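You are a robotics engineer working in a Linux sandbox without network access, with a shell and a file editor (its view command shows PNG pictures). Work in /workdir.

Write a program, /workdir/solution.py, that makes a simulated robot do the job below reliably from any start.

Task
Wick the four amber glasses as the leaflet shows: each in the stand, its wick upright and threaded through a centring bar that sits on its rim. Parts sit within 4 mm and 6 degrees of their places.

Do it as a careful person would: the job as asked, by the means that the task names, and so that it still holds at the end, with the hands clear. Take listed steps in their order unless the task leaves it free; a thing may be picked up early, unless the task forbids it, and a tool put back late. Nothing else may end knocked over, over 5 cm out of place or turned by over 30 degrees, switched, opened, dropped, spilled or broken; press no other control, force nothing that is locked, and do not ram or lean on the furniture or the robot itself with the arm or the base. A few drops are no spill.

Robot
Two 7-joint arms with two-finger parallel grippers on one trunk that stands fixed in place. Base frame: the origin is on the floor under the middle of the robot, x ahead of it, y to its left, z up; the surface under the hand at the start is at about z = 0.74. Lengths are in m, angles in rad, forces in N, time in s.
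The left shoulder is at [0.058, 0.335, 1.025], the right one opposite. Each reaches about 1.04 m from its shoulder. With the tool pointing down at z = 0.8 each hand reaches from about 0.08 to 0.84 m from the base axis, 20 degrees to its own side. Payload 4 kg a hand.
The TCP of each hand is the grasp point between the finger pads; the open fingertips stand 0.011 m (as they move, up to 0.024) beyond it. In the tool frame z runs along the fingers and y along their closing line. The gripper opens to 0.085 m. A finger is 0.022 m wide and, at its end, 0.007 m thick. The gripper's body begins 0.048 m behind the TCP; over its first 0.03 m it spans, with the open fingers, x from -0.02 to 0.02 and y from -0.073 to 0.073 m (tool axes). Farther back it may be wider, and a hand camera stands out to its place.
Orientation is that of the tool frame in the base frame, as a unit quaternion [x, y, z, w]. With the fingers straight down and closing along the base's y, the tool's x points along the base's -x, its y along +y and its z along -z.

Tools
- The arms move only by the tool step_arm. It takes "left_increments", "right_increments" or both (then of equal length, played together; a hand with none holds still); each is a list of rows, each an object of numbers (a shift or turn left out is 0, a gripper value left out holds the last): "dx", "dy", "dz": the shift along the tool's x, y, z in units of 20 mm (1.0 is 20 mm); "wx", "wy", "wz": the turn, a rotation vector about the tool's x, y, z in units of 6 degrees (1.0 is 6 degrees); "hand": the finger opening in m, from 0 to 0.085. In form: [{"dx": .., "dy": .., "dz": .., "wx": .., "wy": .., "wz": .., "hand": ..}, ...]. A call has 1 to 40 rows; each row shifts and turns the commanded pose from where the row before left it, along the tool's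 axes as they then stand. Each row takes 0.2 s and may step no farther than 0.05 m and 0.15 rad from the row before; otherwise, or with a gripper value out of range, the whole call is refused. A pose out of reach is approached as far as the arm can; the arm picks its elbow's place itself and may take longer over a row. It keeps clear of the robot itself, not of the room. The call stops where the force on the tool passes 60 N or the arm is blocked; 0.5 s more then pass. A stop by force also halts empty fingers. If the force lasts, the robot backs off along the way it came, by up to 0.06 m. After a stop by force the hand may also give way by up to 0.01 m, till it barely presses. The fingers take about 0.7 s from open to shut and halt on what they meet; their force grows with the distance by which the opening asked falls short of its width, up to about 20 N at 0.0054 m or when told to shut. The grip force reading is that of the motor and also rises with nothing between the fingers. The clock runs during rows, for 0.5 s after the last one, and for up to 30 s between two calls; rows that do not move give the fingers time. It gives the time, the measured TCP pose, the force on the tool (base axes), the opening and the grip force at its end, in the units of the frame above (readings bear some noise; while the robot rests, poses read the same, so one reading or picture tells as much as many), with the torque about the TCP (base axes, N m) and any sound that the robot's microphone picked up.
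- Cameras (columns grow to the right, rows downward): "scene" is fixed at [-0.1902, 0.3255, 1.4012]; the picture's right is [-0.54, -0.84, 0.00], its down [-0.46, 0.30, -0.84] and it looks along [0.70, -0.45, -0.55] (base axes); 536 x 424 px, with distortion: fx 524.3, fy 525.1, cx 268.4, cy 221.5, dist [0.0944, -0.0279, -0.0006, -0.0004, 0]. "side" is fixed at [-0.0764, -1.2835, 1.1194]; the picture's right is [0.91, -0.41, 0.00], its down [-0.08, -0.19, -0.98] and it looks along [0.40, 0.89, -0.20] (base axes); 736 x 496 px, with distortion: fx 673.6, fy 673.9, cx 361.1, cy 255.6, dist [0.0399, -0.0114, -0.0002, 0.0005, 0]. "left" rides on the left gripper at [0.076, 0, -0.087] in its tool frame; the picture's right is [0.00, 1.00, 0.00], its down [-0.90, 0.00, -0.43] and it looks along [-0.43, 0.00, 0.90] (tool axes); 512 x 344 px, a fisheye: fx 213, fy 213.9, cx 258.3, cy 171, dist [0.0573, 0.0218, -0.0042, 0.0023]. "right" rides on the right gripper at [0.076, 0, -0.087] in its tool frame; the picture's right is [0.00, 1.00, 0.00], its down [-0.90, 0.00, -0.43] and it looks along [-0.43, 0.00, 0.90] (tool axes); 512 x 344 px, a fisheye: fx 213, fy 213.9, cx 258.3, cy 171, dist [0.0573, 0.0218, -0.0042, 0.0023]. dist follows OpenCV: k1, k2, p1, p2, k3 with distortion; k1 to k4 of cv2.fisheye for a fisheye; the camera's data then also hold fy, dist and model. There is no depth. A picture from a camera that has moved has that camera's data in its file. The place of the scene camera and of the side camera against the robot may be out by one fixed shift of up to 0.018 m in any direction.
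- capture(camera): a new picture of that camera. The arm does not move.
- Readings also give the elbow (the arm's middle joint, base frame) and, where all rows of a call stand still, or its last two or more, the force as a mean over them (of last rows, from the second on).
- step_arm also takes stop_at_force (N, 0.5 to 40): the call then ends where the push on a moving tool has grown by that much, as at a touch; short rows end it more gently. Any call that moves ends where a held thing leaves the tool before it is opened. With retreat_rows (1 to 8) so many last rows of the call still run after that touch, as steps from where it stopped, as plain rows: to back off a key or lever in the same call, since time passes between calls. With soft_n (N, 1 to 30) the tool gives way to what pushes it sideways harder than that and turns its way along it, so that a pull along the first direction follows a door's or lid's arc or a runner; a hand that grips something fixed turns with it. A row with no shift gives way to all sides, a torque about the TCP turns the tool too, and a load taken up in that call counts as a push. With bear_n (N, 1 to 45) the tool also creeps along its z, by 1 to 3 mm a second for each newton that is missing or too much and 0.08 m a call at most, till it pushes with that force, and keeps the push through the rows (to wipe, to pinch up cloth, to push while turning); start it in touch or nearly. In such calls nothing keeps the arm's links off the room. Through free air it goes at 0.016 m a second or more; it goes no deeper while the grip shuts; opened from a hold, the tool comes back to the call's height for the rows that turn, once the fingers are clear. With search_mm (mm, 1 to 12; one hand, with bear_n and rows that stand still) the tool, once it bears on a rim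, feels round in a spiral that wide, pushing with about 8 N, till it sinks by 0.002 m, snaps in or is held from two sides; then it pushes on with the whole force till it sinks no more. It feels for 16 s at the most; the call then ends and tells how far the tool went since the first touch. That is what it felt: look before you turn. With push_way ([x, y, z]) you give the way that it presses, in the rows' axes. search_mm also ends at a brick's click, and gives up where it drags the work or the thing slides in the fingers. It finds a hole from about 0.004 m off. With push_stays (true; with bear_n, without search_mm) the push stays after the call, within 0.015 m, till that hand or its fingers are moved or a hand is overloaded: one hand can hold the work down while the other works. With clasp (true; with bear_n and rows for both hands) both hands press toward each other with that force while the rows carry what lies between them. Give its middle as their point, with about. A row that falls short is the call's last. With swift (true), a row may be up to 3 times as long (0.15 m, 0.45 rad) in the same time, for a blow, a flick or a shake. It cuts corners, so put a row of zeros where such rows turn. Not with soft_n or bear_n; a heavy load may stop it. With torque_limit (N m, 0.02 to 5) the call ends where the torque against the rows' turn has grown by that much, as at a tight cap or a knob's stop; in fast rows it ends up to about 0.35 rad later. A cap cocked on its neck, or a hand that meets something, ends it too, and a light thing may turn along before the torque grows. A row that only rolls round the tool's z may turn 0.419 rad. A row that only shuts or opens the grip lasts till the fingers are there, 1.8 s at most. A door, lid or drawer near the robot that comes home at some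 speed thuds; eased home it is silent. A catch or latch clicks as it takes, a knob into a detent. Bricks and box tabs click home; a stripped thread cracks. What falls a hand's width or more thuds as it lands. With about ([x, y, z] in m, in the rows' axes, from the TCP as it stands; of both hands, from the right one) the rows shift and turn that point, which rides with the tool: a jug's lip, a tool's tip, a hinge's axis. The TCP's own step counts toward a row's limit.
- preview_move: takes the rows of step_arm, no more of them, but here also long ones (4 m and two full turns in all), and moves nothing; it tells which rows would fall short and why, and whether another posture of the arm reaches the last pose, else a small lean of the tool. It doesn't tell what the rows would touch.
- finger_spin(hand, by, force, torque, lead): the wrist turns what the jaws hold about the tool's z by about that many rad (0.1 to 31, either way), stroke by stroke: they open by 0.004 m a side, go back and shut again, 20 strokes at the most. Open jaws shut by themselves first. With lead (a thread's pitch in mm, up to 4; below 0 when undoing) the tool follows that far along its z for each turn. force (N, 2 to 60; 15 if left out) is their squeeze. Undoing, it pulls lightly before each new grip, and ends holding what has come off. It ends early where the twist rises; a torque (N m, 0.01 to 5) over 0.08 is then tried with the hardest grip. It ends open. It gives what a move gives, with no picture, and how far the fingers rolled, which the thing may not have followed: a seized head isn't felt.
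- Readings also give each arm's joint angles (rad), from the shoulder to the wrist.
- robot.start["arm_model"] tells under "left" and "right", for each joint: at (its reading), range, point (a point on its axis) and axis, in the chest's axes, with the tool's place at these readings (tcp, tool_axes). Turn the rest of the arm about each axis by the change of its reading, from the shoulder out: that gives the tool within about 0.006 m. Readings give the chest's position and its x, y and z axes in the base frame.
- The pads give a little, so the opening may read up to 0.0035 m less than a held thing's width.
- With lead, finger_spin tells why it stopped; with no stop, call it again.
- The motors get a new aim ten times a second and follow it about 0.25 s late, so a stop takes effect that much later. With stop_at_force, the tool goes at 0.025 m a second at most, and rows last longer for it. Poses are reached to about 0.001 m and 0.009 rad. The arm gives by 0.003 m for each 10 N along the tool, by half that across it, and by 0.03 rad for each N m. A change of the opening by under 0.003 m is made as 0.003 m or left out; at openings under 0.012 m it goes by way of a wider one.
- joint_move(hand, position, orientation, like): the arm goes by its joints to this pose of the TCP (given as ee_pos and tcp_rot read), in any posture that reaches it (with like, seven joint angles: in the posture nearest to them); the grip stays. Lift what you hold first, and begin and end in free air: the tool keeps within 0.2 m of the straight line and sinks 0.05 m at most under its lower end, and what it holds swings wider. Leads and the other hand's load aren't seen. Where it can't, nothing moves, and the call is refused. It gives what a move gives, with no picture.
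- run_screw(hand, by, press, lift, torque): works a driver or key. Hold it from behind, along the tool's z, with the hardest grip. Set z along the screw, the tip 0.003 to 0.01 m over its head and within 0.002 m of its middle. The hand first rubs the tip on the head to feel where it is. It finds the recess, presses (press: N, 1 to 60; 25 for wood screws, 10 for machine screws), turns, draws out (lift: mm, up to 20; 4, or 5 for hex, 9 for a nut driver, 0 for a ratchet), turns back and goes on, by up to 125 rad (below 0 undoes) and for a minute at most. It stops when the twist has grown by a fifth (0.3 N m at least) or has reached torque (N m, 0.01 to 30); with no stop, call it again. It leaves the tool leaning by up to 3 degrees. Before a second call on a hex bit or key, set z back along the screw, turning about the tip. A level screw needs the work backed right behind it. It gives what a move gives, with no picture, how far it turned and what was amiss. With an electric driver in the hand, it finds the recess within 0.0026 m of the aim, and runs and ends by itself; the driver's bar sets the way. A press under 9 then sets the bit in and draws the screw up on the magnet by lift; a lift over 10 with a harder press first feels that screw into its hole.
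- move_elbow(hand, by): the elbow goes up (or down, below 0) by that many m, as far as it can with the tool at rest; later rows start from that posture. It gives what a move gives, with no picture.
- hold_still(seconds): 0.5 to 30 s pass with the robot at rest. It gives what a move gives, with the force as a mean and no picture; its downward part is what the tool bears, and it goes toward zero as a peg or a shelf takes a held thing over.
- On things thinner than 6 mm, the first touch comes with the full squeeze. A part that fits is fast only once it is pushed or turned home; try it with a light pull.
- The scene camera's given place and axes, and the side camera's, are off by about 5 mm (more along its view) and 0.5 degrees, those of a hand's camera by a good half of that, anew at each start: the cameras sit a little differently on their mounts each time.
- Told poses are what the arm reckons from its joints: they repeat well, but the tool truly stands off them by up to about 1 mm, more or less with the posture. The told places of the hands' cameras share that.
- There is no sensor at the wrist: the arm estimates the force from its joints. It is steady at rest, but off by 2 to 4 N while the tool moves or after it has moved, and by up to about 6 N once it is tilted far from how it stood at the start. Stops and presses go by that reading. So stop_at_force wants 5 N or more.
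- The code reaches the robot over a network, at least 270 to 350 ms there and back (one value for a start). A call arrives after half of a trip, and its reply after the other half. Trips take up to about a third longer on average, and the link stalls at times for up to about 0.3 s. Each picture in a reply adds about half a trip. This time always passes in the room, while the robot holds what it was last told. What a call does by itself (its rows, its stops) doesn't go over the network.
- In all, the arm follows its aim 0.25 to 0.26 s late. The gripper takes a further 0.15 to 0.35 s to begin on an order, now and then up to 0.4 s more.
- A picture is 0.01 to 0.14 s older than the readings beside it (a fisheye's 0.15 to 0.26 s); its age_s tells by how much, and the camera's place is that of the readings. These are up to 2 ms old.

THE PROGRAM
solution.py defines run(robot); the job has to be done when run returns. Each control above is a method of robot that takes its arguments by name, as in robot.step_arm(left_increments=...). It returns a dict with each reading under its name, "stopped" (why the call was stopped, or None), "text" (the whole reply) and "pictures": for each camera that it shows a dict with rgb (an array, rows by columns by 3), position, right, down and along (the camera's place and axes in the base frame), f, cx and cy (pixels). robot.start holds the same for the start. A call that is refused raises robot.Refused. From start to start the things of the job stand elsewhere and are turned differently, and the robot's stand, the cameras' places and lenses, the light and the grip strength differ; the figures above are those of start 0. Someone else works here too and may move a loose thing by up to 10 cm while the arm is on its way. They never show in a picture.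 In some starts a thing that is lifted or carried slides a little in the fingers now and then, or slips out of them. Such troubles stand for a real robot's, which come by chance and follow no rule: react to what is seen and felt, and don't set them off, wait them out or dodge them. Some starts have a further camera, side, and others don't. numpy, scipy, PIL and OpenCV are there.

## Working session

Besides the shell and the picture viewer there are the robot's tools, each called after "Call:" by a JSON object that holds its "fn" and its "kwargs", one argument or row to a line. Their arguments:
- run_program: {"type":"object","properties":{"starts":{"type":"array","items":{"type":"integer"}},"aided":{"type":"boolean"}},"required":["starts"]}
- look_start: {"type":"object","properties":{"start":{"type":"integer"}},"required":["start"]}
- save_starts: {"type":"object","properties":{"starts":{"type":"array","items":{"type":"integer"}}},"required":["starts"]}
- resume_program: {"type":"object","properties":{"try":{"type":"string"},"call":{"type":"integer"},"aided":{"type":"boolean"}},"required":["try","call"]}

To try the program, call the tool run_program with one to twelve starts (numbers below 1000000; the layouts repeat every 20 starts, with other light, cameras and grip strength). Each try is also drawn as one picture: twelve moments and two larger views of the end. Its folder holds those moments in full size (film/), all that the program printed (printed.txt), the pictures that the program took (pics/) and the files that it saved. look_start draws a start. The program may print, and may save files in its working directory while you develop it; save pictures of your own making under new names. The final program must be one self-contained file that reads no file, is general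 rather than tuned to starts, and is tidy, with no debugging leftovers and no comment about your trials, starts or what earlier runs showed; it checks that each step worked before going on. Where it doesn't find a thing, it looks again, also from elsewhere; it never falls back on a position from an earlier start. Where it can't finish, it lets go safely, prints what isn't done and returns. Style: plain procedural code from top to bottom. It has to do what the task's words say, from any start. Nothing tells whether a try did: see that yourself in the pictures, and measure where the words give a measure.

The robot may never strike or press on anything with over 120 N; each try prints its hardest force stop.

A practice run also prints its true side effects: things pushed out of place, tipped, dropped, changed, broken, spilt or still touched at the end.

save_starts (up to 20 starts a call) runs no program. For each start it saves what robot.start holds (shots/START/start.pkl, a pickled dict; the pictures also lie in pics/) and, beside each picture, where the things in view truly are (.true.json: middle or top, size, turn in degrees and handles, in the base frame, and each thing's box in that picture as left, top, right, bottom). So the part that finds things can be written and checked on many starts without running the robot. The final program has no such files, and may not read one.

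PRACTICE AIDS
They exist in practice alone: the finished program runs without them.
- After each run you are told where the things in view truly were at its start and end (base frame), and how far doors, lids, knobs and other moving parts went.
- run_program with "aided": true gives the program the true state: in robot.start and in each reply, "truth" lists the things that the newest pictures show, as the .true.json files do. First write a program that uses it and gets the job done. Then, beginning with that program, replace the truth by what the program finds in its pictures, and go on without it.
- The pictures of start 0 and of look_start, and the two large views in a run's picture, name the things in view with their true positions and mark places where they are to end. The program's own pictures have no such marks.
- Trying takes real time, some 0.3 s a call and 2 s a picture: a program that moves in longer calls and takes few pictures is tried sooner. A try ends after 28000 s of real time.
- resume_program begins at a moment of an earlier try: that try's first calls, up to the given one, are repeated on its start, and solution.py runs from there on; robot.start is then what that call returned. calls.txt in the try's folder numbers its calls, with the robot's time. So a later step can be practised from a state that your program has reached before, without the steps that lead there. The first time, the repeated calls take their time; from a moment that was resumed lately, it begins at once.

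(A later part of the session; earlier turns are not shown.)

```bash
cd /workdir && cat dev/p1_vision.py
```

```text
"""Wick four amber glasses: the glasses go into the stand, a wick into each, and a centring bar over each wick.

The right arm does the work and sees with its hand camera. Poses are 4 x 4 matrices in the base frame;
a thing's own frame has its origin in its middle, x along its length and z towards its top.
"""
from itertools import product

import cv2
import numpy as np
from numpy.linalg import inv, norm
from scipy.spatial.transform import Rotation

TABLE = 0.74
SIZE = {  # length, width, height, radius of the corners
    "board": (0.8, 0.32, 0.009, 0.001),
    "stand": (0.32, 0.084, 0.028, 0.008),
    "glass": (0.052, 0.052, 0.055, 0.026),
    "wick": (0.02, 0.02, 0.0855, 0.01),
    "bar": (0.064, 0.016, 0.014, 0.003),
}
LIP = 0.0233  # the inner radius of a glass's rim
POCKETS = (-0.117, -0.039, 0.039, 0.117)  # along the stand
SEAT = {"glass": 0.0295, "wick": 0.0508, "bar": 0.059}  # a part's middle over the stand's middle
PARTS = ("glass", "wick", "bar")  # in the leaflet's order
REACHES = (7, 5, 4, 3, 2, 1.5)  # how many pixels aside an edge is sought, round by round
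LEAST_MATCH = 0.35  # the share of a part's edges that a close look must show
POSSIBLE, SURE = 0.42, 0.6  # merits of a sighting
SHOULDER = np.array([0.058, -0.335, 1.025])
DOWN = np.diag([-1.0, 1.0, -1.0, 1.0])  # the tool pointing down, its camera on the robot's side
OPEN = 0.085
SPARE = {"glass": 0.011, "wick": 0.011, "bar": 0.006}  # opening to let go; at a bar, more would catch the rim


# Geometry

def turn(vector):
    return Rotation.from_rotvec(vector).as_matrix()


def spin(x=0.0, y=0.0, z=0.0):
    """Pose turned by so many degrees about z, then about its own y and x."""
    return frame(axes=Rotation.from_euler("ZYX", (z, y, x), degrees=True).as_matrix())


def frame(place=(0, 0, 0), axes=np.eye(3)):
    pose = np.eye(4)
    pose[:3, :3], pose[:3, 3] = axes, place
    return pose


def nudge(six):
    return frame(six[:3], turn(six[3:]))


def raised(pose, by):
    return frame((0, 0, by)) @ pose


def carry(pose, points):
    """Points of a pose's own frame, in the frame that the pose is given in."""
    return np.asarray(points, float) @ pose[:3, :3].T + pose[:3, 3]


def apart(pose, other):
    return norm((pose - other)[:3, 3])


def tilt(pose):
    return np.degrees(np.arccos(np.clip(pose[2, 2], -1, 1)))


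def heading(pose):
    return np.degrees(np.arctan2(pose[1, 0], pose[0, 0]))


def levelled(pose):
    """A pose with whichever of its axes is within a few degrees of the vertical made truly so."""
    axis = pose[:3, np.argmax(np.abs(pose[2, :3]))]
    error = np.cross(axis, (0, 0, np.sign(axis[2])))
    return frame(pose[:3, 3], turn(error) @ pose[:3, :3]) if norm(error) < 0.065 else pose


def ramp(values, low, high):
    """0 at low, 1 at high and even in between."""
    return np.clip((values - low) / (high - low), 0, 1)


def grid(low, high, step, z):
    x, y = np.meshgrid(np.arange(low[0], high[0], step), np.arange(low[1], high[1], step), indexing="ij")
    return np.dstack([x, y, np.full_like(x, z)])


def circle(radius, centre=(0, 0, 0), count=48):
    angles = (np.arange(count) + 0.5) * 2 * np.pi / count
    return np.column_stack([np.cos(angles), np.sin(angles), 0 * angles]) * radius + centre


def footprint(kind, z, grow=0.0):
    """Corner points of a thing's level section, grown on all sides."""
    length, width, _, corner = SIZE[kind]
    corner = max(corner + grow, 0.001)
    points = circle(corner, (0, 0, z), 32)
    points[:, :2] += np.sign(points[:, :2]) * (np.array([length, width]) / 2 + grow - corner)
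    return points


def spread(corners, count):
    """Evenly spaced points round a closed polygon, and its directions there."""
    sides = np.roll(corners, -1, axis=0) - corners
    lengths = norm(sides, axis=1)
    at = (np.arange(count) + 0.5) / count * lengths.sum()
    side = np.searchsorted(np.cumsum(lengths), at)
    ways = sides[side] / lengths[side, None]
    return corners[side] + ways * (at - (np.cumsum(lengths) - lengths)[side])[:, None], ways


def surface(kind):
    """Points on a thing's skin."""
    height = SIZE[kind][2]
    if kind == "wick":
        return np.vstack([np.linspace((0, 0, -height / 2), (0, 0, height / 2), 18), circle(0.01, (0, 0, -0.042), 12)])
    if kind == "stand":
        sections = [footprint(kind, -height / 2), footprint(kind, height / 2), footprint(kind, height / 2, -0.02)]
        return np.vstack([spread(section, 80)[0] for section in sections])
    rings = [spread(footprint(kind, z), 28)[0] for z in np.linspace(-0.5, 0.5, 2 + int(height / 0.02)) * height]
    return np.vstack(rings + [circle(LIP, (0, 0, height / 2), 28)] * (kind == "glass"))


def skin_of(thing):
    return carry(thing["pose"], surface(thing["kind"]))


def gap(kind, pose, points):
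    """Distance of points from a thing, below zero inside it."""
    length, width, height, corner = SIZE[kind]
    local = np.abs(carry(inv(pose), points)) - (length / 2 - corner, width / 2 - corner, height / 2)
    around = norm(np.maximum(local[..., :2], 0), axis=-1) + np.minimum(local[..., :2].max(-1), 0) - corner
    above = local[..., 2]
    return np.hypot(np.maximum(around, 0), np.maximum(above, 0)) + np.minimum(np.maximum(around, above), 0)


def height_over(things, points):
    """Height of points over the table, or over the board or the stand with its pockets among these things."""
    floor = np.full(points.shape[:-1], TABLE)
    for thing in things:
        if thing["kind"] not in PARTS:
            local = carry(inv(thing["pose"]), points) * (1, 1, 0)
            top = thing["pose"][2, 3] + SIZE[thing["kind"]][2] / 2
            if thing["kind"] == "stand":
                top = top - 0.012 * (norm(local[..., None, :2] - [(x, 0) for x in POCKETS], axis=-1).min(-1) < 0.028)
            floor = np.maximum(floor, top * (gap(thing["kind"], np.eye(4), local) < 0.001))
    return points[..., 2] - floor


# Pictures

def pixels(view, points):
    """Fisheye pixels of points given in the camera's frame."""
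    off = np.hypot(points[..., 0], points[..., 1]) + 1e-12
    angle = np.arctan2(off, points[..., 2])
    scale = angle * np.polyval(view["lens"], angle ** 2) / off
    return view["middle"] + view["focal"] * points[..., :2] * scale[..., None]


def project(view, points):
    return pixels(view, carry(inv(view["pose"]), points))


def sample(image, uv, smooth=cv2.INTER_LINEAR):
    flat = np.asarray(uv, np.float32).reshape(-1, uv.shape[-2], 2)
    return cv2.remap(image, flat, None, smooth).reshape(uv.shape[:-1] + image.shape[2:])


def make_view(picture, mount):
    """A picture with colours relative to the blue board's, and how far each pixel's sight is clear:
    not at all where the black fingers and the lens's black corners are."""
    axes = np.column_stack([picture[key] for key in ("right", "down", "along")])
    view = {"pose": frame(picture["position"], Rotation.from_matrix(axes).as_matrix()) @ mount,
            "focal": np.array([picture["f"], picture["fy"]]), "middle": np.array([picture["cx"], picture["cy"]]),
            "lens": np.r_[picture["dist"][::-1], 1]}
    rgb = cv2.GaussianBlur(picture["rgb"].astype(np.float32), (0, 0), 0.6)
    ground = sample(rgb, project(view, grid((0.25, -0.6), (0.65, 0.3), 0.01, TABLE))).reshape(-1, 3) + 1
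    ground = ground[ground.min(1) >= 0.45 * np.percentile(ground.min(1), 95)]
    blueness = ground[:, 2] / ground[:, 0]
    view["colour"] = rgb / np.median(ground[blueness >= np.percentile(blueness, 65)], axis=0)
    black = cv2.circle(np.ones(rgb.shape[:2], np.uint8), view["middle"].astype(int), int(0.47 * rgb.shape[1]), 0, -1)
    for limb in picture["limbs"]:
        cv2.fillConvexPoly(black, cv2.convexHull(project(view, limb).astype(np.int32)), 1)
    black = cv2.dilate(black, np.ones((15, 15))) * (view["colour"].max(2) < 0.42)
    view["clear"] = 1 - cv2.dilate(cv2.erode(black, np.ones((9, 9))), np.ones((13, 13))).astype(np.float32)
    view["evidence"] = evidence(view["colour"])
    return view


def without(view, things):
    """The view with what lies behind these things masked out."""
    clear = view["clear"].copy()
    for thing in things:
        hull = cv2.convexHull(project(view, skin_of(thing)).astype(np.int32))
        screen = cv2.fillConvexPoly(np.ones_like(clear), hull, apart(thing["pose"], view["pose"]))
        clear = np.minimum(clear, cv2.erode(screen, np.ones((5, 5))))
    return dict(view, clear=clear)


def paleness(colour):
    """1 for the wick's white and anything bluer, 0 for wood and amber."""
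    return ramp((colour[..., 0] - colour[..., 2]) / (colour[..., 0] + colour[..., 2] + 0.01), 0.46, 0.36)


def evidence(colour):
    """For each kind of thing, how much each pixel looks like it, from 0 to 1."""
    red, green, blue = cv2.split(colour / (colour.sum(2, keepdims=True) + 0.2))
    board = ramp(np.abs(red - blue) + np.abs(green - blue), 0.09, 0.05)
    pink = ramp(red + blue - 2 * green, 0.07, 0.15) * ramp(red - green, 0.05, 0.1) * ramp(blue - green, -0.02, 0.0)
    brown = ramp(red - green, 0.045, 0.08) * ramp(colour[..., 1], 0.95, 0.8) * (1 - pink)
    warmth, light = ((layer - cv2.medianBlur(np.clip(layer, 0, 255).astype(np.uint8), 27)).astype(np.float32)
                     for layer in (60 + 400 * (red - blue), 100 * colour[..., 1]))
    off_board = 1 - cv2.dilate(board, np.ones((9, 9)))
    thin = np.maximum(ramp(np.abs(warmth), 5, 12), ramp(np.abs(light), 6, 16) * off_board)
    return {"board": board,
            "stand": ramp(red - blue, 0.09, 0.16) * ramp(green - blue, 0.04, 0.08),
            "glass": brown * ramp(red * blue / (green ** 2 + 1e-6), 0.95, 1.01),
            "wick": thin * paleness(colour),
            "bar": pink}


def contrast(cue, inner, outer):
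    """How clearly two colours differ in the way that the cue names; 1 is plain to see."""
    if cue == "any":
        return 5 * norm(inner - outer, axis=-1)
    if cue in ("amber", "hollow"):
        inner, outer = (12 * (c[..., 0] - c[..., 2]) / (c[..., 0] + c[..., 2] + 0.1) - 1.2 * c.sum(-1)
                        for c in (inner, outer))
        return inner - outer if cue == "amber" else outer - inner
    weights = {"warm": (4, 0, -4), "dark": (-3, -3, -3), "pink": (3.5, -7, 3.5), "blue": (-6, -1, 3)}
    return (inner - outer) @ weights[cue]


# Fitting a thing's edges to pictures

def line(points, cue, width=0.0):
    """A mark to look for: an edge through these points or, given a width, a stripe."""
    ways = np.gradient(points, axis=0)
    return points, ways / norm(ways, axis=1)[:, None], points.mean(0), cue, width


def outline(sections, eye, cue, count):
    """The mark that the outline of a convex body makes as seen from the eye."""
    body = np.vstack(sections)
    rays = body - eye
    axes = np.linalg.svd(rays.mean(0)[None])[2]
    flat = rays @ axes[1:].T / np.abs(rays @ axes[0])[:, None]
    hull = cv2.convexHull((flat * 1000).astype(np.float32), returnPoints=False)[:, 0]
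    return *spread(body[hull], count), body.mean(0), cue, 0.0


def marks(kind, eye):
    """The marks that a thing shows to an eye, all in the thing's own frame."""
    if kind == "board":
        return [(*spread(footprint(kind, 0.0045), 160), np.zeros(3), "blue", 0.0)]
    if kind == "stand":
        pockets = [line(circle(0.026, (x, 0, 0.012)), "dark") for x in POCKETS]
        return [outline([footprint(kind, z, -0.0004) for z in (-0.014, 0.014)], eye, "warm", 200)] + pockets
    if kind == "glass":
        rim, lip, foot = circle(0.0258, (0, 0, 0.0273)), circle(LIP, (0, 0, 0.0273)), circle(0.0234, (0, 0, -0.0275))
        if eye[2] > 0.5 * norm(eye):
            return [line(rim, "amber"), line(lip, "hollow"), outline([rim, foot], eye, "any", 40)]
        return [outline([rim, foot], eye, "amber", 100)]
    if kind == "bar":
        slab = outline([footprint(kind, z, -0.00015) for z in (-0.002, 0.0068)], eye, "pink", 70)
        hole = circle(0.0022, (0, 0, 0.007), 20) if eye[2] > 0 else circle(0.0052, (0, 0, -0.002), 20)
        return [slab, line(hole, "dark")] if abs(eye[2]) > 0.3 * norm(eye) else [slab]
    rod = line(np.linspace((0, 0, -0.03), (0, 0, 0.041), 30), "any", 0.003)
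    return [rod, line(circle(0.01, (0, 0, -0.042), 24), "any")]


def trace(view, seen, mark, reach):
    """Seek a mark up to reach pixels to both sides of where the pose seen by the camera puts it.

    Gives its points and for each the pixel found, the way across the edge, its strength and whether it is in sight.
    """
    points, ways, inside, cue, width = mark
    placed = carry(seen, points)
    uv = pixels(view, placed)
    across = (pixels(view, carry(seen, points + 1e-4 * ways)) - uv)[:, ::-1] * (1, -1)
    across /= norm(across, axis=1)[:, None] + 1e-12
    across[np.sum(across * (uv - pixels(view, carry(seen, inside))), axis=1) < 0] *= -1
    steps = np.arange(-reach, reach + 0.01, 0.25)

    def colours(shift):
        spots = uv[:, None] + across[:, None] * (steps[:, None] + np.reshape(shift, (-1, 1, 1)))
        return sample(view["colour"], spots, cv2.INTER_CUBIC)

    if width:
        half = np.maximum(0.5 * width * view["focal"][0] / norm(placed, axis=1), 0.7)
        core = (colours(-0.4 * half) + colours(0.4 * half)) / 2
        left, right = core - colours(-half - 1), core - colours(half + 1)
        answer = 5 * np.minimum(norm(left, axis=-1), norm(right, axis=-1)) * (np.sum(left * right, axis=-1) > 0)
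        answer *= paleness(core)
    else:
        answer = contrast(cue, colours(-0.8), colours(0.8))
    best = np.argmax(answer * (1 - 0.3 * (steps / reach) ** 2), axis=1)
    inner = np.clip(best, 1, len(steps) - 2)
    before, peak, after = (answer[np.arange(len(uv)), inner + k] for k in (-1, 0, 1))
    fraction = np.clip(0.5 * (before - after) / np.minimum(before - 2 * peak + after, -1e-6), -1, 1)
    found = uv + across * (steps[inner] + 0.25 * fraction)[:, None]
    sight = np.minimum(sample(view["clear"], uv, cv2.INTER_NEAREST), sample(view["clear"], found, cv2.INTER_NEAREST))
    clear = sight > norm(placed, axis=1)
    return points, found, across, np.clip(peak - 0.15, 0, 1) * (best == inner) * clear, clear


def fit(kind, views, guess, slack, reaches=REACHES):
    """Refine a pose until the thing's marks lie on the pictures' edges.

    slack is how far the guess may be out: three shifts and three turns in the thing's frame, and
    perhaps six more for the camera's mount. Gives the pose, the share of marks met and the mount.
    """
    slack = np.r_[slack, np.zeros(12 - len(slack))]
    free, change = np.flatnonzero(slack), np.zeros(12)

    def seen(change):
        mount, pose = nudge(change[6:]), guess @ nudge(change[:6])
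        return [inv(view["pose"] @ mount) @ pose for view in views]

    def misses(change):
        return np.concatenate([np.sum((pixels(view, carry(pose, points)) - found) * across, axis=1)
                               for view, pose, (points, found, across, _, _) in zip(views, seen(change), traces)])

    for reach in reaches:
        traces = []
        for view, pose in zip(views, seen(change)):
            traced = [trace(view, pose, mark, reach) for mark in marks(kind, inv(pose)[:3, 3])]
            traces.append([np.concatenate(column) for column in zip(*traced)])
        strength, clear = (np.concatenate([traced[k] for traced in traces]) for k in (3, 4))
        miss = misses(change)
        slope = np.column_stack([(misses(change + 1e-5 * np.eye(12)[k]) - miss) / 1e-5 for k in free])
        step = np.zeros(len(free))
        for _ in range(6):
            weight = strength / (1 + ((miss + slope @ step) / (0.3 * reach)) ** 2) ** 2
            step = -np.linalg.solve(slope.T * weight @ slope + np.diag(slack[free] ** -2.0),
                                    slope.T @ (weight * miss) + change[free] / slack[free] ** 2)
        change[free] += step
    met = strength @ np.exp(-((miss + slope @ step) / 0.8) ** 2) / max(clear.sum(), 0.4 * len(clear) / len(views))
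    return guess @ nudge(change[:6]), met, nudge(change[6:])


# Finding things

def rests(kind, floor, leans=()):
    """Rough poses, with the foot over the origin, in which a thing may rest on a floor; a wick at these leans."""
    middle = frame((0, 0, SIZE[kind][2] / 2))
    if kind == "wick":
        poses = [spin(y=lean, z=way) @ middle
                 for lean in leans for way in np.arange(0, 360, 360 / (1 + 0.75 * lean))]
        return [raised(pose, floor - carry(pose, surface(kind))[:, 2].min()) for pose in poses]
    return [raised(middle, floor) @ spin(z=way)
            for way in range(0, 180, {"board": 2, "stand": 3, "glass": 180, "bar": 10}[kind])]


def likelihood(kind, views, low, high, step, poses, others):
    """For each spot of a grid, how well the views' colours bear out the best of the poses, and which that is."""
    if kind == "wick":
        inside = np.linspace((0, 0, -0.042), (0, 0, 0.038), 14)
        outside = np.vstack([inside[3::2] + (0, side, 0) for side in (-0.007, 0.007)]
                            + [np.linspace((0, 0, 0.05), (0, 0, 0.065), 6)])
    else:
        heights = {"board": [0.004], "stand": [0.012], "glass": [-0.01, 0.012], "bar": [0.002]}[kind]
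        margin = {"board": 0.012, "stand": 0.008, "glass": 0.011, "bar": 0.005}[kind]
        inside, outside = (np.vstack([spread(footprint(kind, z, grow), 32 // len(heights))[0] for z in heights])
                           for grow in (-margin, 1.3 * margin))
    points = np.vstack([inside, outside])
    weights = np.r_[np.full(len(inside), 1 / len(inside)), np.full(len(outside), -0.5 / len(outside))]
    border = int(max(np.abs(carry(pose, points)[:, :2]).max() for pose in poses) / step) + 2
    masks = [np.dstack([view["evidence"][kind], np.ones_like(view["clear"])]) * (view["clear"] == 1)[..., None]
             for view in views]
    floor = -height_over(others, grid(low - border * step, high + border * step, step, 0))
    layers, best, which = {}, -1.0, 0
    for number, pose in enumerate(poses):
        score = 0.0
        for (x, y, z), weight in zip(carry(pose, points), weights):
            level = round(z / 0.002)
            if level not in layers:
                spots = grid(low - border * step, high + border * step, step, level * 0.002)
                total = sum(sample(mask, project(view, spots)) for view, mask in zip(views, masks))
                votes = total[..., 0] / np.maximum(total[..., 1], min(len(views), 1.5))
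                layers[level] = votes * (spots[..., 2] > floor - 0.005)
            layer, row, column = layers[level], border + round(x / step), border + round(y / step)
            score = score + float(weight) * layer[row:row + len(layer) - 2 * border,
                                                  column:column + layer.shape[1] - 2 * border]
        best, which = np.maximum(best, score), np.where(score > best, number, which)
    return best, which


def bar_signs(views, pose):
    """A little extra match for a bar's pose if the lugs are pink and the top, where it shows, is plain."""
    lugs = carry(pose, [(x, y, -0.0055) for x in (-0.018, 0.018) for y in (-0.003, 0.003)])
    top = carry(pose, [[(side * x, y, 0.007) for x in np.arange(0.003, 0.027, 0.0015)]
                       for side in (-1, 1) for y in (-0.0035, 0.0035)])
    pink, plain = [], []
    for view in views:
        eye = carry(inv(pose), view["pose"][:3, 3])
        light = sample(view["colour"], project(view, top)).sum(-1) + 0.01
        pink.append(sample(view["evidence"]["bar"], project(view, lugs)).mean())
        roughness = np.abs(np.diff(light, 2)).mean() / light.mean()
        plain.append((eye[2] > 0.7 * norm(eye)) * (1 - 2 * ramp(roughness, 0.02, 0.05)))
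    return 0.15 * min(pink) + 0.08 * np.mean(plain)


def in_sight(view, kind, pose):
    """The share of a thing that a view shows."""
    points = carry(pose, surface(kind))
    sight = sample(view["clear"], project(view, points), cv2.INTER_NEAREST)
    return np.mean(sight > norm(points - view["pose"][:3, 3], axis=1))


def credit(kind, views, pose, others):
    """How far to believe a part's pose, from 0 to 1: it must not be sunk into what it lies on, a glass must be amber,
    unlike an empty pocket, and a lying wick must have two ends, unlike the edge of something long."""
    skin = carry(pose, surface(kind))
    sound = ramp(np.percentile(height_over(others, skin), 5), -0.012, -0.003)
    if kind == "glass":
        amber = max(sample(view["evidence"][kind], project(view, skin)).mean() for view in views)
        return sound * ramp(amber, 0.15, 0.35)
    if kind == "bar" or tilt(pose) < 60:
        return sound
    beyond = carry(pose, [np.linspace((0, 0, 0.05), (0, 0, 0.07), 8) * end for end in (1, -1)])
    goes_on = [sample(view["evidence"][kind] * (view["clear"] == 1), project(view, beyond)) for view in views]
    return sound * ramp(np.mean(goes_on, axis=(0, 2)).max(), 0.7, 0.3)


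def guesses(kind, rough):
    """Ways in which a part may truly lie about a rough pose, the most likely first."""
    if kind == "glass":
        leans = ((0, 360, 0), (25, 60, 0), (55, 30, 0), (55, 30, 0.012), (88, 30, 0), (180, 360, 0))
        return [frame(rough[:3, 3]) @ spin(y=lean, z=way) @ frame((0, 0, shift))
                for lean, step, shift in leans for way in range(0, 360, step)]
    if kind == "bar":
        slab = frame(carry(rough, (0, 0, 0.002))) @ spin(z=heading(rough))
        return [slab @ spin(x=roll, y=pitch) @ frame((0, 0, -0.002))
                for pitch in (0, 30, -30, 55, -55) for roll in (0, 180, 55, -55, 90, -90)]
    poses = [rough] + [rough @ frame(shift) for shift in circle(0.006, count=6)]
    if tilt(rough) > 60:
        ends = (rough, rough @ spin(y=180), frame(rough[:3, 3]) @ spin(z=180) @ frame(axes=rough[:3, :3]))
        poses += [end @ frame((0, 0, shift)) for end in ends for shift in np.linspace(-0.024, 0.024, 7)]
    return poses


def settle(kind, views, rough, others):
    """The best pose of a thing near a rough one, whichever side it has up, and its match."""
    if kind in ("board", "stand"):
        return fit(kind, views, rough, (0.02, 0.02, 0, 0, 0, 0.05, 0, 0, 0.004), (10, 8, 6, 4, 3, 2, 1.5))[:2]
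    views = sorted(views, key=lambda view: apart(view["pose"], rough) - 0.3 * in_sight(view, kind, rough))[:4]
    slack = {"glass": (0.01, 0.01, 0.01, 0.2, 0.2, 0), "wick": (0.005, 0.005, 0.002, 0.1, 0.1, 0),
             "bar": (0.01, 0.01, 0.01, 0.03, 0.15, 0.2)}[kind]
    fits = []
    for guess in guesses(kind, rough):
        near = kind == "wick" or (kind == "glass" and not fits)
        pose, match, _ = fit(kind, views, guess, slack, REACHES if near else (11, *REACHES))
        match *= credit(kind, views, pose, others)
        fits.append((match + (bar_signs(views, pose) if kind == "bar" else 0.1 * pose[2, 2]), match, pose))
        if kind == "bar" and len(fits) == 6 and max(entry[1] for entry in fits) > 0.5:  # it lies level
            break
        if kind != "bar" and match > 0.5 and tilt(pose) < 5:  # it stands upright
            break
    note("settle", kind, fits)  #DBG
    _, match, pose = max(fits, key=lambda entry: entry[0])
    return pose, match


def likeliest(kind, sightings, most, others):
    """The best of some poses with their merits, at most so many, that lie neither in each other nor in other things."""
    kept, favour = [], 0.08 * (kind == "wick")  # a pale strip passes for a lying wick sooner than for a standing one
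    for pose, merit in sorted(sightings, key=lambda sighting: -sighting[1] - favour * sighting[0][2, 2]):
        bodies = [(kind, known) for known, _ in kept] + [(other["kind"], other["pose"]) for other in others]
        if merit > POSSIBLE and all(gap(body, at, pose[:3, 3]) > 0.003 * (body == kind) for body, at in bodies):
            kept.append((pose, merit))
    return kept[:most]


def find(kind, views, middle, half, poses, most, others=()):
    """Poses and merits of the things of a kind, at most so many, in a rectangle and clear of the other things."""
    step = {"board": 0.01, "stand": 0.005, "glass": 0.004, "bar": 0.003, "wick": 0.0015}[kind]
    low, high = np.subtract(middle[:2], half), np.add(middle[:2], half)
    score, which = likelihood(kind, views, low, high, step, poses, others)
    centres = np.array(poses)[which, :3, 3]
    centres[..., :2] += low + step * np.dstack(np.indices(score.shape))
    for other in others:
        score[gap(other["kind"], other["pose"], centres) < 0] = 0
    found = []
    for _ in range(2 * most + (10 if kind == "wick" else 3)):
        peak = np.unravel_index(np.argmax(score), score.shape)
        if score[peak] < 0.3 or sum(merit > SURE for _, merit in found) == most:
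            break
        rough = frame(centres[peak], poses[which[peak]][:3, :3])
        pose, match = settle(kind, views, rough, others)
        note("find", kind, float(score[peak]), match, pose)  #DBG
        merit = (score[peak] + match) / 2
        score[gap(kind, rough, centres) < 0.005] = 0
        if merit > SURE:
            score[gap(kind, pose, centres) < 0.005] = 0
        found = likeliest(kind, found + [(pose, merit)], most, others)
    return found
```

```bash
cd /workdir && cat dev/p3_debug.py dev/live.py dev/build.sh; ls runs/037_start338 runs/037_start338/pics | head -40; ls runs/037_start338/pics | wc -l; grep -c . runs/037_start338/calls.txt; grep -c 'note(' solution.py
```

```text
import pickle as _pickle, time as _time, traceback as _tb
np.set_printoptions(precision=1, suppress=True, linewidth=200)
_F = None; _PICS = []; _N = [0]; _GOAL = [None]
def _p(P): return 'None' if P is None else '(%.4f %.4f %.4f t%.0f h%.0f)' % (*P[:3, 3], tilt(P), heading(P))
def _t(T):
    lean, yaw, roll, wrist = posture(T)
    return '(%.4f %.4f %.4f yaw%.0f lean%.0f)' % (*T[:3, 3], np.degrees(yaw), np.degrees(norm(lean)))
def _w(*a):
    if _F: print(*a, file=_F, flush=True)
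def note(what, *a):
    if what == 'goal': _GOAL[0] = a[0]
    elif what == 'play':
        w, n, stops = a; r = w['readings']; T = hand(w); G = _GOAL[0]; _GOAL[0] = None
        extra = {k: str(v)[:110] for k, v in r.items() if 'out of reach' in k or k == 'heard' or (k == 'stopped' and v)}
        _w('   m%d' % _N[0], n, _t(T), 'err', (T[:3, 3] - G[:3, 3]) * 1e3 if G is not None else '', 'w', r['right_width'], 'F', r['right_wrist_force'], 'q', np.array(r['right_joint angles']), 't%.0f' % r['clock'], extra or '')
    elif what == 'settle': _w('      settle', a[0], ' '.join('%.2f/%.2f/t%.0f' % (f[0], f[1], tilt(f[2])) for f in sorted(a[1], key=lambda f: -f[0])[:3]))
    elif what == 'find': _w('      find', a[0], '%.2f %.2f' % a[1:3], _p(a[3]))
    elif what == 'calibrate': _w('CAL %.2f' % a[0], _p(a[1]), a[2][:3, 3] * 1e3, Rotation.from_matrix(a[2][:3, :3]).as_rotvec() * 1e3); _PICS.append(('mount', a[2]))
    elif what == 'stand': _w('      stand %.2f' % a[0], _p(a[1]))
    elif what == 'inspect':
        w, kind, pocket, match, pose, place = a
        if match < LEAST_MATCH: pose = None
        off = None if pose is None else inv(place) @ pose
        _w('  INSPECT', kind, pocket, '%.2f' % match, _p(pose), '' if off is None else 'off %s t%.1f h%.1f %s' % (off[:3, 3] * 1e3, tilt(off), heading(off), 'ok' if sits_right(w, kind, pocket, pose, .0026) else 'BAD'))
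    elif what == 'survey':
        for t in a[0]['things']: _w('SURVEY', t['kind'], _p(t['pose']), t['pocket'], t['sits'])
    elif what == 'close': _w('  CLOSE', a[0], '%.2f %.2f' % a[1:3], _p(a[3]))
    elif what == 'plan': _w('  PLAN %.2f' % a[0], _t(a[1]) if a[1] is not None else None, a[2])
    elif what == 'held':
        held, tool, fits, match, pose = a; new = inv(tool) @ pose
        _w('  HELD', held['kind'], '%.2f' % match, 'slid', (new[:3, 3] - held['pose'][:3, 3]) * 1e3, np.degrees(Rotation.from_matrix(new[:3, :3] @ held['pose'][:3, :3].T).as_rotvec()), _p(pose), ' '.join('%.2f' % f[1] for f in fits))
        _PICS.append(('held', held['kind'], held['pose'].copy(), tool))
    elif what == 'down': _w('  DOWN', (hand(a[0])[:3, 3] - a[1][:3, 3]) * 1e3, _p(hand(a[0]) @ a[0]['held']['pose']))
    elif what == 'fill': _w('FILL', a[0], a[1], a[2]['kind'], _p(a[2]['pose']), 'cpu %.0f' % _time.process_time())
    elif what == 'trouble': _w('TROUBLE', a[0])
class _Robot:
    def __init__(s, r): s.r = r; s.start = r.start; s.Refused = r.Refused
    def __getattr__(s, name):
        def call(**k):
            out = getattr(s.r, name)(**k); _N[0] += 1
            if name == 'capture':
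                _PICS.append(('pic', _N[0], dict(out['pictures'][k['camera']]), out.get('truth'))); _w('      pic', _N[0])
            if name == 'joint_move': _w('joint_move', out[k['hand'] + '_ee_pos'], out[k['hand'] + '_joint angles'], out[k['hand'] + '_elbow'], out['stopped'])
            return out
        return call
def _verdict(robot):
    T = {}
    for cam in ('scene', 'right'):
        for t in robot.capture(camera=cam).get('truth') or []: T[(t['name'], tuple(t['centre']))] = t
    S = [t for t in T.values() if 'stand' in t['name']]
    if not S: return
    S = frame(S[0]['centre']) @ spin(z=S[0]['yaw'] + 180); out = []; good = True
    for kind, name in (('glass', 'amber glass'), ('wick', 'long wick'), ('bar', 'centring bar')):
        o = []
        for x in POCKETS:
            c = carry(S, (x, 0, SEAT[kind] + 0.0002)); ts = [t for t in T.values() if t['name'] == name]
            t = min(ts, key=lambda t: norm(t['centre'] - c)); d = norm(t['centre'] - c) * 1e3
            yaw = abs((t['yaw'] - heading(S)) % 180 - 90) if kind == 'bar' else 0
            o.append('%.1f/%d' % (d, max(t['tilt'], yaw))); good &= d < 4 and max(t['tilt'], yaw) < 6
        out.append(kind + ' ' + ' '.join(o))
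    for p in (print, _w): p('VERDICT', 'GOOD' if good else 'BAD', ' | '.join(out))
_run = run
def run(robot):
    global _F
    _F = open('dev_log.txt', 'w')
    try: _run(_Robot(robot)); _verdict(robot)
    except BaseException: _w(_tb.format_exc()); raise
    finally: _w('END cpu %.0f' % _time.process_time()); _pickle.dump(_PICS, open('log.pkl', 'wb')); _F.close()
"""Offline access to dev-run logs."""
import sys, pickle, glob, re, time
sys.path.insert(0,'/workdir/dev')
import sol
from sol import *
from lib import sheet
NOTES=[]
sol.note=lambda *a:NOTES.append(a)
np.set_printoptions(precision=2,suppress=True,linewidth=220)
NAME={'glass':'amber glass','wick':'long wick','bar':'centring bar','stand':'pouring stand','board':'blue work board'}
def load(run):
    L=pickle.load(open('/workdir/runs/%s/log.pkl'%run,'rb'))
    M=[l[1] for l in L if l[0]=='mount'][0]
    P={l[1]:(l[2],l[3]) for l in L if l[0]=='pic'}
    return L,M,P
def crop(view,centre,size=130,scale=4,things=()):
    c=project(view,np.array(centre)); x0,y0=int(c[0])-size//2,int(c[1])-size//2
    A=np.array([[scale,0,-x0*scale+(scale-1)/2],[0,scale,-y0*scale+(scale-1)/2]],float)
    im=cv2.warpAffine(np.clip(view['colour']*[125,150,170],0,255).astype(np.uint8),A,(size*scale,size*scale),flags=cv2.INTER_CUBIC)
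    for kind,pose in things:
        for m in marks(kind,(inv(pose)@view['pose'])[:3,3]):
            for u in project(view,carry(pose,m[0])): cv2.circle(im,tuple(np.round(A@np.r_[u,1]).astype(int).tolist()),1,(0,255,0),-1)
    return im
def pose_of(s):
    x,y,z,t,h=[float(a) for a in re.match(r'\(([-.\d]+) ([-.\d]+) ([-.\d]+) t([-\d]+) h([-\d]+)\)',s).groups()]
    return frame((x,y,z))@spin(z=h)
def inspections(run):
    """(pic numbers, pocket) of each inspection"""
    out=[];pics=[]
    for line in open('/workdir/runs/%s/dev_log.txt'%run):
        if line.startswith('      pic'): pics.append(int(line.split()[1]))
        if line.startswith('  INSPECT glass'): out.append((pics[-2:],int(line.split()[2])))
    return out
def truth_things(T,kinds=('glass','wick','bar')):
    return [dict(kind=k,pose=frame(t['centre'])@spin(z=t['yaw']),tilt=t['tilt'],pocket=None,sits=False) for t in T for k in kinds if t['name']==NAME[k]]
_CAM=frame((0.076,0,-0.087),np.column_stack([(0,1,0),(-0.903,0,-0.43),(-0.43,0,0.903)]))
_mv=sol.make_view
def make_view(pic,M,width=OPEN):
    if 'limbs' not in pic:
        T=frame(pic['position'],np.column_stack([pic[k] for k in ('right','down','along')]))@inv(_CAM)
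        pic=dict(pic,limbs=limbs({'readings':{'right_ee_pos':T[:3,3],'right_tcp_rot':Rotation.from_matrix(T[:3,:3]).as_quat(),'right_width':width}}))
    return _mv(pic,M)
sol.make_view=make_view
#!/bin/bash
# build.sh dev|final|fault "kinds"
cd /workdir/dev
if [ "$1" = final ]; then cat p1_vision.py p2_motion.py | grep -v '#DBG' > ../solution.py
elif [ "$1" = fault ]; then (cat p1_vision.py p2_motion.py p3_debug.py p4_fault.py; echo "_KINDS = '$2'.split()") > ../solution.py
else cat p1_vision.py p2_motion.py p3_debug.py > ../solution.py; fi
cat p1_vision.py p2_motion.py p3_debug.py > sol.py
python -c "import ast;ast.parse(open('/workdir/solution.py').read())"; wc -l ../solution.py
runs/037_start338:
calls.txt
film
film.png
pics
printed.txt
solution.py

runs/037_start338/pics:
000_left.json
000_left.png
000_right.json
000_right.png
000_scene.json
000_scene.png
000_side.json
000_side.png
006_right.json
006_right.png
009_right.json
009_right.png
011_right.json
011_right.png
014_right.json
014_right.png
016_right.json
016_right.png
019_right.json
019_right.png
022_right.json
022_right.png
024_right.json
024_right.png
027_right.json
027_right.png
029_right.json
029_right.png
032_right.json
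032_right.png
035_right.json
702
898
15
```

Call:
{"fn": "run_program", "kwargs": {
  "starts": [338,302,310,319],
  "aided": true
}}

```text
start 338: the program ran to its end; ended at 1330 s after 572 calls; force stops 0; side effects: none; picture: runs/038_start338/film.png
truly, at the start (base frame, m): amber glass middle [0.356, 0.141, 0.777], turned -37.0 degrees; long wick middle [0.503, -0.385, 0.792], turned -90.0 degrees; centring bar middle [0.246, -0.202, 0.756], turned -110.0 degrees; amber glass middle [0.287, -0.013, 0.777], turned -103.0 degrees; long wick middle [0.503, -0.46, 0.792], turned -90.0 degrees; centring bar middle [0.32, -0.546, 0.756], turned 88.0 degrees; amber glass middle [0.455, 0.058, 0.777], turned 1.0 degrees; long wick middle [0.433, -0.385, 0.792], turned -90.0 degrees; centring bar middle [0.431, -0.535, 0.756], turned 101.0 degrees; amber glass middle [0.486, 0.214, 0.777], turned 48.0 degrees; long wick middle [0.433, -0.46, 0.792], turned -90.0 degrees; centring bar middle [0.592, -0.433, 0.747], turned 102.0 degrees; pouring stand middle [0.468, -0.17, 0.763], turned -90.0 degrees; blue work board middle [0.403, -0.17, 0.744], turned -90.0 degrees; candle batch leaflet middle [0.721, -0.162, 0.873], turned -99.0 degrees
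truly, at the end (base frame, m): amber glass middle [0.468, -0.131, 0.793], turned 3.0 degrees; long wick middle [0.469, -0.132, 0.814], turned -61.0 degrees; centring bar middle [0.467, -0.052, 0.822], turned 180.0 degrees; amber glass middle [0.467, -0.287, 0.793], turned -108.0 degrees; long wick middle [0.467, -0.286, 0.814], turned -115.0 degrees; centring bar middle [0.467, -0.208, 0.822], turned 0.0 degrees; amber glass middle [0.466, -0.209, 0.793], turned 0.0 degrees; long wick middle [0.469, -0.053, 0.814], turned -91.0 degrees; centring bar middle [0.469, -0.132, 0.822], turned -180.0 degrees; amber glass middle [0.468, -0.052, 0.793], turned 2.0 degrees; long wick middle [0.466, -0.207, 0.814], turned -106.0 degrees; centring bar middle [0.467, -0.286, 0.822], turned 0.0 degrees; pouring stand middle [0.468, -0.17, 0.763], turned -90.0 degrees; blue work board middle [0.403, -0.17, 0.744], turned -90.0 degrees; candle batch leaflet middle [0.721, -0.162, 0.873], turned -99.0 degrees
Looking again: a glass is not where it was seen
Looking again: stopped in row 4 (right hand): the held thing left the tool; the commanded pose is now the measured one
Looking again: stopped in row 4 (right hand): the held thing left the tool; the commanded pose is now the measured one
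Looking again: the stand is not where it was seen
Looking again: the stand is not where it was seen
Looking again: the stand is not where it was seen
Looking again: the stand is not where it was seen
Not done: nothing
VERDICT GOOD glass 1.0/0 2.0/0 0.3/0 1.0/0 | wick 1.4/0 2.8/0 1.4/0 1.0/3 | bar 1.4/0 1.4/0 1.4/0 1.4/0

start 302: the program ran to its end; ended at 645 s after 267 calls; force stops 0; side effects: none; picture: runs/038_start302/film.png
truly, at the start (base frame, m): amber glass middle [0.577, 0.1, 0.777], turned 96.0 degrees; long wick middle [0.553, -0.385, 0.792], turned -90.0 degrees; centring bar middle [0.36, -0.111, 0.756], turned 167.0 degrees; amber glass middle [0.45, 0.229, 0.777], turned -169.0 degrees; long wick middle [0.553, -0.46, 0.792], turned -90.0 degrees; centring bar middle [0.619, -0.504, 0.752], turned -55.0 degrees; amber glass middle [0.421, -0.011, 0.777], turned 93.0 degrees; long wick middle [0.483, -0.385, 0.792], turned -90.0 degrees; centring bar middle [0.342, -0.5, 0.756], turned 98.0 degrees; amber glass middle [0.384, 0.069, 0.777], turned 5.0 degrees; long wick middle [0.483, -0.46, 0.792], turned -90.0 degrees; centring bar middle [0.423, -0.489, 0.756], turned -92.0 degrees; pouring stand middle [0.518, -0.17, 0.763], turned -90.0 degrees; blue work board middle [0.453, -0.17, 0.744], turned -90.0 degrees; candle batch leaflet middle [0.776, -0.149, 0.873], turned -95.0 degrees
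truly, at the end (base frame, m): amber glass middle [0.517, -0.132, 0.793], turned 95.0 degrees; long wick middle [0.516, -0.053, 0.814], turned -90.0 degrees; centring bar middle [0.517, -0.054, 0.822], turned 0.0 degrees; amber glass middle [0.517, -0.053, 0.793], turned -168.0 degrees; long wick middle [0.519, -0.21, 0.814], turned -89.0 degrees; centring bar middle [0.518, -0.287, 0.822], turned 0.0 degrees; amber glass middle [0.517, -0.287, 0.793], turned 96.0 degrees; long wick middle [0.518, -0.132, 0.814], turned -45.0 degrees; centring bar middle [0.519, -0.209, 0.822], turned 0.0 degrees; amber glass middle [0.519, -0.209, 0.793], turned 6.0 degrees; long wick middle [0.518, -0.287, 0.814], turned -90.0 degrees; centring bar middle [0.517, -0.132, 0.822], turned 0.0 degrees; pouring stand middle [0.518, -0.17, 0.763], turned -90.0 degrees; blue work board middle [0.453, -0.17, 0.744], turned -90.0 degrees; candle batch leaflet middle [0.776, -0.149, 0.873], turned -95.0 degrees
Not done: nothing
VERDICT GOOD glass 1.0/0 1.0/0 1.4/0 1.0/0 | wick 0.0/0 1.4/1 1.0/0 2.0/0 | bar 0.2/0 1.0/0 1.4/0 1.4/0

start 310: the program ran to its end; ended at 744 s after 308 calls; force stops 0; side effects: none; picture: runs/038_start310/film.png
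truly, at the start (base frame, m): amber glass middle [0.358, -0.141, 0.777], turned 94.0 degrees; long wick middle [0.503, -0.385, 0.792], turned -90.0 degrees; centring bar middle [0.319, -0.282, 0.756], turned 137.0 degrees; amber glass middle [0.512, 0.073, 0.777], turned -168.0 degrees; long wick middle [0.503, -0.46, 0.792], turned -90.0 degrees; centring bar middle [0.568, -0.459, 0.752], turned 46.0 degrees; amber glass middle [0.322, -0.03, 0.777], turned -121.0 degrees; long wick middle [0.433, -0.385, 0.792], turned -90.0 degrees; centring bar middle [0.262, -0.301, 0.756], turned -104.0 degrees; amber glass middle [0.444, 0.194, 0.777], turned 76.0 degrees; long wick middle [0.433, -0.46, 0.792], turned -90.0 degrees; centring bar middle [0.283, -0.175, 0.756], turned -67.0 degrees; pouring stand middle [0.468, -0.17, 0.763], turned -90.0 degrees; blue work board middle [0.403, -0.17, 0.744], turned -90.0 degrees; candle batch leaflet middle [0.705, -0.196, 0.873], turned -85.0 degrees
truly, at the end (base frame, m): amber glass middle [0.468, -0.288, 0.793], turned 95.0 degrees; long wick middle [0.467, -0.053, 0.814], turned -90.0 degrees; centring bar middle [0.468, -0.132, 0.822], turned -180.0 degrees; amber glass middle [0.468, -0.132, 0.793], turned 148.0 degrees; long wick middle [0.467, -0.288, 0.814], turned -90.0 degrees; centring bar middle [0.467, -0.288, 0.822], turned 180.0 degrees; amber glass middle [0.468, -0.21, 0.793], turned -120.0 degrees; long wick middle [0.468, -0.132, 0.814], turned -90.0 degrees; centring bar middle [0.467, -0.21, 0.822], turned 0.0 degrees; amber glass middle [0.467, -0.053, 0.793], turned 76.0 degrees; long wick middle [0.468, -0.209, 0.814], turned -90.0 degrees; centring bar middle [0.468, -0.053, 0.822], turned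 -180.0 degrees; pouring stand middle [0.468, -0.17, 0.763], turned -90.0 degrees; blue work board middle [0.403, -0.17, 0.744], turned -90.0 degrees; candle batch leaflet middle [0.705, -0.196, 0.873], turned -85.0 degrees
Looking again: the fingers did not close on the bar
Not done: nothing
VERDICT GOOD glass 1.0/0 1.0/0 1.0/0 1.0/0 | wick 1.4/0 0.0/1 1.0/0 1.0/0 | bar 1.4/0 1.4/0 1.0/0 0.2/0

start 319: the program ran to its end; ended at 645 s after 273 calls; force stops 0; side effects: none; picture: runs/038_start319/film.png
truly, at the start (base frame, m): amber glass middle [0.539, 0.092, 0.777], turned -72.0 degrees; long wick middle [0.503, -0.385, 0.792], turned -90.0 degrees; centring bar middle [0.206, -0.343, 0.747], turned 103.0 degrees; amber glass middle [0.332, -0.162, 0.777], turned -75.0 degrees; long wick middle [0.503, -0.46, 0.792], turned -90.0 degrees; centring bar middle [0.249, -0.077, 0.756], turned 100.0 degrees; amber glass middle [0.485, 0.204, 0.777], turned -93.0 degrees; long wick middle [0.433, -0.385, 0.792], turned -90.0 degrees; centring bar middle [0.371, -0.258, 0.756], turned -157.0 degrees; amber glass middle [0.337, 0.097, 0.777], turned -158.0 degrees; long wick middle [0.433, -0.46, 0.792], turned -90.0 degrees; centring bar middle [0.26, -0.524, 0.756], turned -87.0 degrees; pouring stand middle [0.468, -0.17, 0.763], turned -90.0 degrees; blue work board middle [0.403, -0.17, 0.744], turned -90.0 degrees; candle batch leaflet middle [0.704, -0.174, 0.873], turned -87.0 degrees
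truly, at the end (base frame, m): amber glass middle [0.467, -0.132, 0.793], turned -73.0 degrees; long wick middle [0.468, -0.131, 0.814], turned -90.0 degrees; centring bar middle [0.468, -0.286, 0.822], turned -180.0 degrees; amber glass middle [0.468, -0.286, 0.793], turned -75.0 degrees; long wick middle [0.469, -0.287, 0.814], turned -75.0 degrees; centring bar middle [0.468, -0.053, 0.822], turned 0.0 degrees; amber glass middle [0.467, -0.054, 0.793], turned -138.0 degrees; long wick middle [0.468, -0.053, 0.814], turned -90.0 degrees; centring bar middle [0.467, -0.132, 0.822], turned 180.0 degrees; amber glass middle [0.468, -0.209, 0.793], turned -158.0 degrees; long wick middle [0.468, -0.209, 0.814], turned -90.0 degrees; centring bar middle [0.467, -0.209, 0.822], turned 0.0 degrees; pouring stand middle [0.468, -0.17, 0.763], turned -90.0 degrees; blue work board middle [0.403, -0.17, 0.744], turned -90.0 degrees; candle batch leaflet middle [0.704, -0.174, 0.873], turned -87.0 degrees
Not done: nothing
VERDICT GOOD glass 1.0/0 0.3/0 1.4/0 1.4/0 | wick 1.0/0 0.0/0 0.0/0 0.0/0 | bar 1.0/0 1.0/0 1.4/0 0.2/0
```

```bash
cd /workdir && grep -nE "stand|CAL|TROUBLE|^FILL" runs/038_start338/dev_log.txt | cut -c1-170 | head -150
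```

```text
16:      find stand 0.98 0.64 (0.4682 -0.1651 0.7630 t0 h90)
27:CAL 0.71 (0.4680 -0.1710 0.7626 t0 h89) [3.  0.3 7.1] [-2.5  0.1 13.5]
153:SURVEY stand (0.4680 -0.1710 0.7626 t0 h89) None False
166:FILL glass 0 glass (0.2891 -0.0110 0.7785 t1 h180) cpu 85
173:TROUBLE a glass is not where it was seen
189:      find stand 0.99 0.45 (0.4659 -0.1700 0.7630 t0 h89)
196:      stand 0.68 (0.4694 -0.1703 0.7626 t0 h89)
203:      stand 0.69 (0.4683 -0.1706 0.7626 t0 h89)
210:      stand 0.73 (0.4675 -0.1706 0.7626 t0 h89)
217:      stand 0.72 (0.4667 -0.1706 0.7626 t0 h89)
389:SURVEY stand (0.4680 -0.1710 0.7626 t0 h89) None False
402:FILL glass 0 glass (0.3268 -0.0540 0.7779 t2 h-120) cpu 265
416:      stand 0.57 (0.4694 -0.1705 0.7626 t0 h89)
443:      stand 0.64 (0.4695 -0.1703 0.7626 t0 h89)
444:FILL glass 1 glass (0.4553 0.0570 0.7773 t1 h60) cpu 270
458:      stand 0.50 (0.4689 -0.1712 0.7626 t0 h89)
487:      stand 0.66 (0.4686 -0.1704 0.7626 t0 h89)
488:FILL glass 2 glass (0.3567 0.1419 0.7769 t4 h-120) cpu 275
502:      stand 0.59 (0.4676 -0.1717 0.7626 t0 h89)
529:      stand 0.74 (0.4677 -0.1706 0.7626 t0 h89)
530:FILL glass 3 glass (0.4883 0.2141 0.7762 t2 h-0) cpu 280
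544:      stand 0.56 (0.4673 -0.1715 0.7626 t0 h89)
571:      stand 0.63 (0.4668 -0.1710 0.7626 t0 h89)
572:FILL wick 3 wick (0.4337 -0.3848 0.7922 t1 h-0) cpu 287
587:      stand 0.61 (0.4639 -0.1702 0.7626 t0 h89)
606:      stand 0.64 (0.4667 -0.1708 0.7626 t0 h89)
607:FILL wick 2 wick (0.5014 -0.3854 0.7919 t1 h-0) cpu 293
622:      stand 0.68 (0.4677 -0.1701 0.7626 t0 h89)
639:      stand 0.68 (0.4676 -0.1703 0.7626 t0 h89)
640:FILL wick 1 wick (0.4329 -0.4588 0.7923 t1 h-0) cpu 299
653:TROUBLE stopped in row 4 (right hand): the held thing left the tool; the commanded pose is now the measured one
669:      find stand 0.93 0.50 (0.4675 -0.1707 0.7630 t0 h90)
688:      stand 0.52 (0.4693 -0.1703 0.7626 t0 h90)
711:      stand 0.61 (0.4686 -0.1700 0.7626 t0 h89)
722:      stand 0.73 (0.4677 -0.1704 0.7626 t0 h89)
733:      stand 0.69 (0.4668 -0.1706 0.7626 t0 h89)
827:SURVEY stand (0.4680 -0.1710 0.7626 t0 h89) None False
840:FILL wick 1 wick (0.4317 -0.4573 0.7919 t2 h-0) cpu 360
854:      stand 0.70 (0.4687 -0.1709 0.7626 t0 h89)
871:      stand 0.65 (0.4685 -0.1702 0.7626 t0 h89)
872:FILL wick 0 wick (0.5002 -0.4590 0.7919 t1 h0) cpu 364
887:      stand 0.65 (0.4669 -0.1706 0.7626 t0 h89)
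904:      stand 0.55 (0.4693 -0.1704 0.7626 t0 h90)
905:FILL bar 3 bar (0.2439 -0.2004 0.7542 t1 h68) cpu 370
919:      stand 0.47 (0.4663 -0.1702 0.7626 t0 h89)
936:      stand 0.61 (0.4668 -0.1707 0.7626 t0 h89)
937:FILL bar 2 bar (0.4308 -0.5316 0.7618 t7 h101) cpu 374
951:      stand 0.47 (0.4694 -0.1699 0.7626 t0 h89)
968:      stand 0.72 (0.4677 -0.1704 0.7626 t0 h89)
969:FILL bar 1 bar (0.5880 -0.4280 0.7552 t14 h104) cpu 379
986:FILL bar 1 bar (0.3209 -0.0069 0.7593 t105 h180) cpu 382
999:TROUBLE stopped in row 4 (right hand): the held thing left the tool; the commanded pose is now the measured one
1015:      find stand 0.96 0.43 (0.4651 -0.1700 0.7630 t0 h89)
1026:      stand 0.59 (0.4686 -0.1704 0.7626 t0 h89)
1037:      stand 0.58 (0.4678 -0.1706 0.7626 t0 h89)
1048:      stand 0.66 (0.4672 -0.1709 0.7626 t0 h89)
1059:      stand 0.59 (0.4661 -0.1715 0.7626 t0 h89)
1065:SURVEY stand (0.4680 -0.1710 0.7626 t0 h89) None False
1078:FILL bar 1 bar (0.3172 -0.5438 0.7576 t4 h86) cpu 395
1092:      stand 0.78 (0.4678 -0.1707 0.7626 t0 h89)
1109:      stand 0.61 (0.4680 -0.1702 0.7626 t0 h89)
1110:FILL bar 0 bar (0.3210 -0.0242 0.7601 t178 h-1) cpu 399
1127:FILL bar 0 bar (0.3412 -0.0291 0.7593 t105 h-0) cpu 402
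1158:      stand 0.53 (0.4687 -0.1695 0.7626 t0 h89)
1169:      stand 0.59 (0.4684 -0.1705 0.7626 t0 h89)
1170:FILL bar 0 bar (0.4655 -0.2849 0.8225 t1 h179) cpu 407
1184:      stand 0.49 (0.4686 -0.1704 0.7626 t0 h89)
1201:      stand 0.56 (0.4682 -0.1706 0.7626 t0 h90)
1212:      stand 0.54 (0.4684 -0.1703 0.7626 t0 h90)
1223:      stand 0.59 (0.4679 -0.1706 0.7626 t0 h89)
1234:      stand 0.65 (0.4667 -0.1715 0.7626 t0 h89)
1245:      stand 0.56 (0.4660 -0.1712 0.7626 t0 h89)
1246:TROUBLE the stand is not where it was seen
1262:      find stand 0.91 0.42 (0.4641 -0.1700 0.7630 t0 h89)
1275:CAL 0.60 (0.4647 -0.1739 0.7631 t0 h90) [0.4 0.3 6.1] [ 1.7 -1.1  8.2]
1286:      stand 0.42 (0.4656 -0.1684 0.7631 t0 h89)
1287:TROUBLE the stand is not where it was seen
1303:      find stand 0.92 0.51 (0.4642 -0.1688 0.7630 t0 h90)
1316:CAL 0.50 (0.4657 -0.1712 0.7630 t0 h89) [1.4 0.4 5.7] [ 2.3  0.5 15.7]
1327:      stand 0.72 (0.4672 -0.1697 0.7630 t0 h89)
1328:TROUBLE the stand is not where it was seen
1344:      find stand 0.88 0.39 (0.4645 -0.1688 0.7630 t0 h89)
1357:CAL 0.58 (0.4644 -0.1746 0.7631 t0 h90) [0.8 0.4 6.3] [ 0.7 -1.8  7.9]
1368:      stand 0.49 (0.4649 -0.1690 0.7631 t0 h89)
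1369:TROUBLE the stand is not where it was seen
1385:      find stand 0.94 0.46 (0.4668 -0.1684 0.7630 t0 h90)
1398:CAL 0.54 (0.4669 -0.1721 0.7630 t0 h89) [3.4 0.9 6.5] [-0.9 -1.3 12.4]
1409:      stand 0.53 (0.4672 -0.1714 0.7630 t0 h90)
1420:      stand 0.60 (0.4666 -0.1711 0.7630 t0 h90)
1431:      stand 0.65 (0.4660 -0.1720 0.7630 t0 h89)
1442:      stand 0.54 (0.4655 -0.1725 0.7630 t0 h89)
1444:SURVEY stand (0.4669 -0.1721 0.7630 t0 h89) None False
1467:      stand 0.55 (0.4670 -0.1712 0.7630 t0 h90)
1478:      stand 0.61 (0.4668 -0.1710 0.7630 t0 h89)
1489:      stand 0.63 (0.4662 -0.1719 0.7630 t0 h89)
1500:      stand 0.67 (0.4660 -0.1723 0.7630 t0 h90)
```

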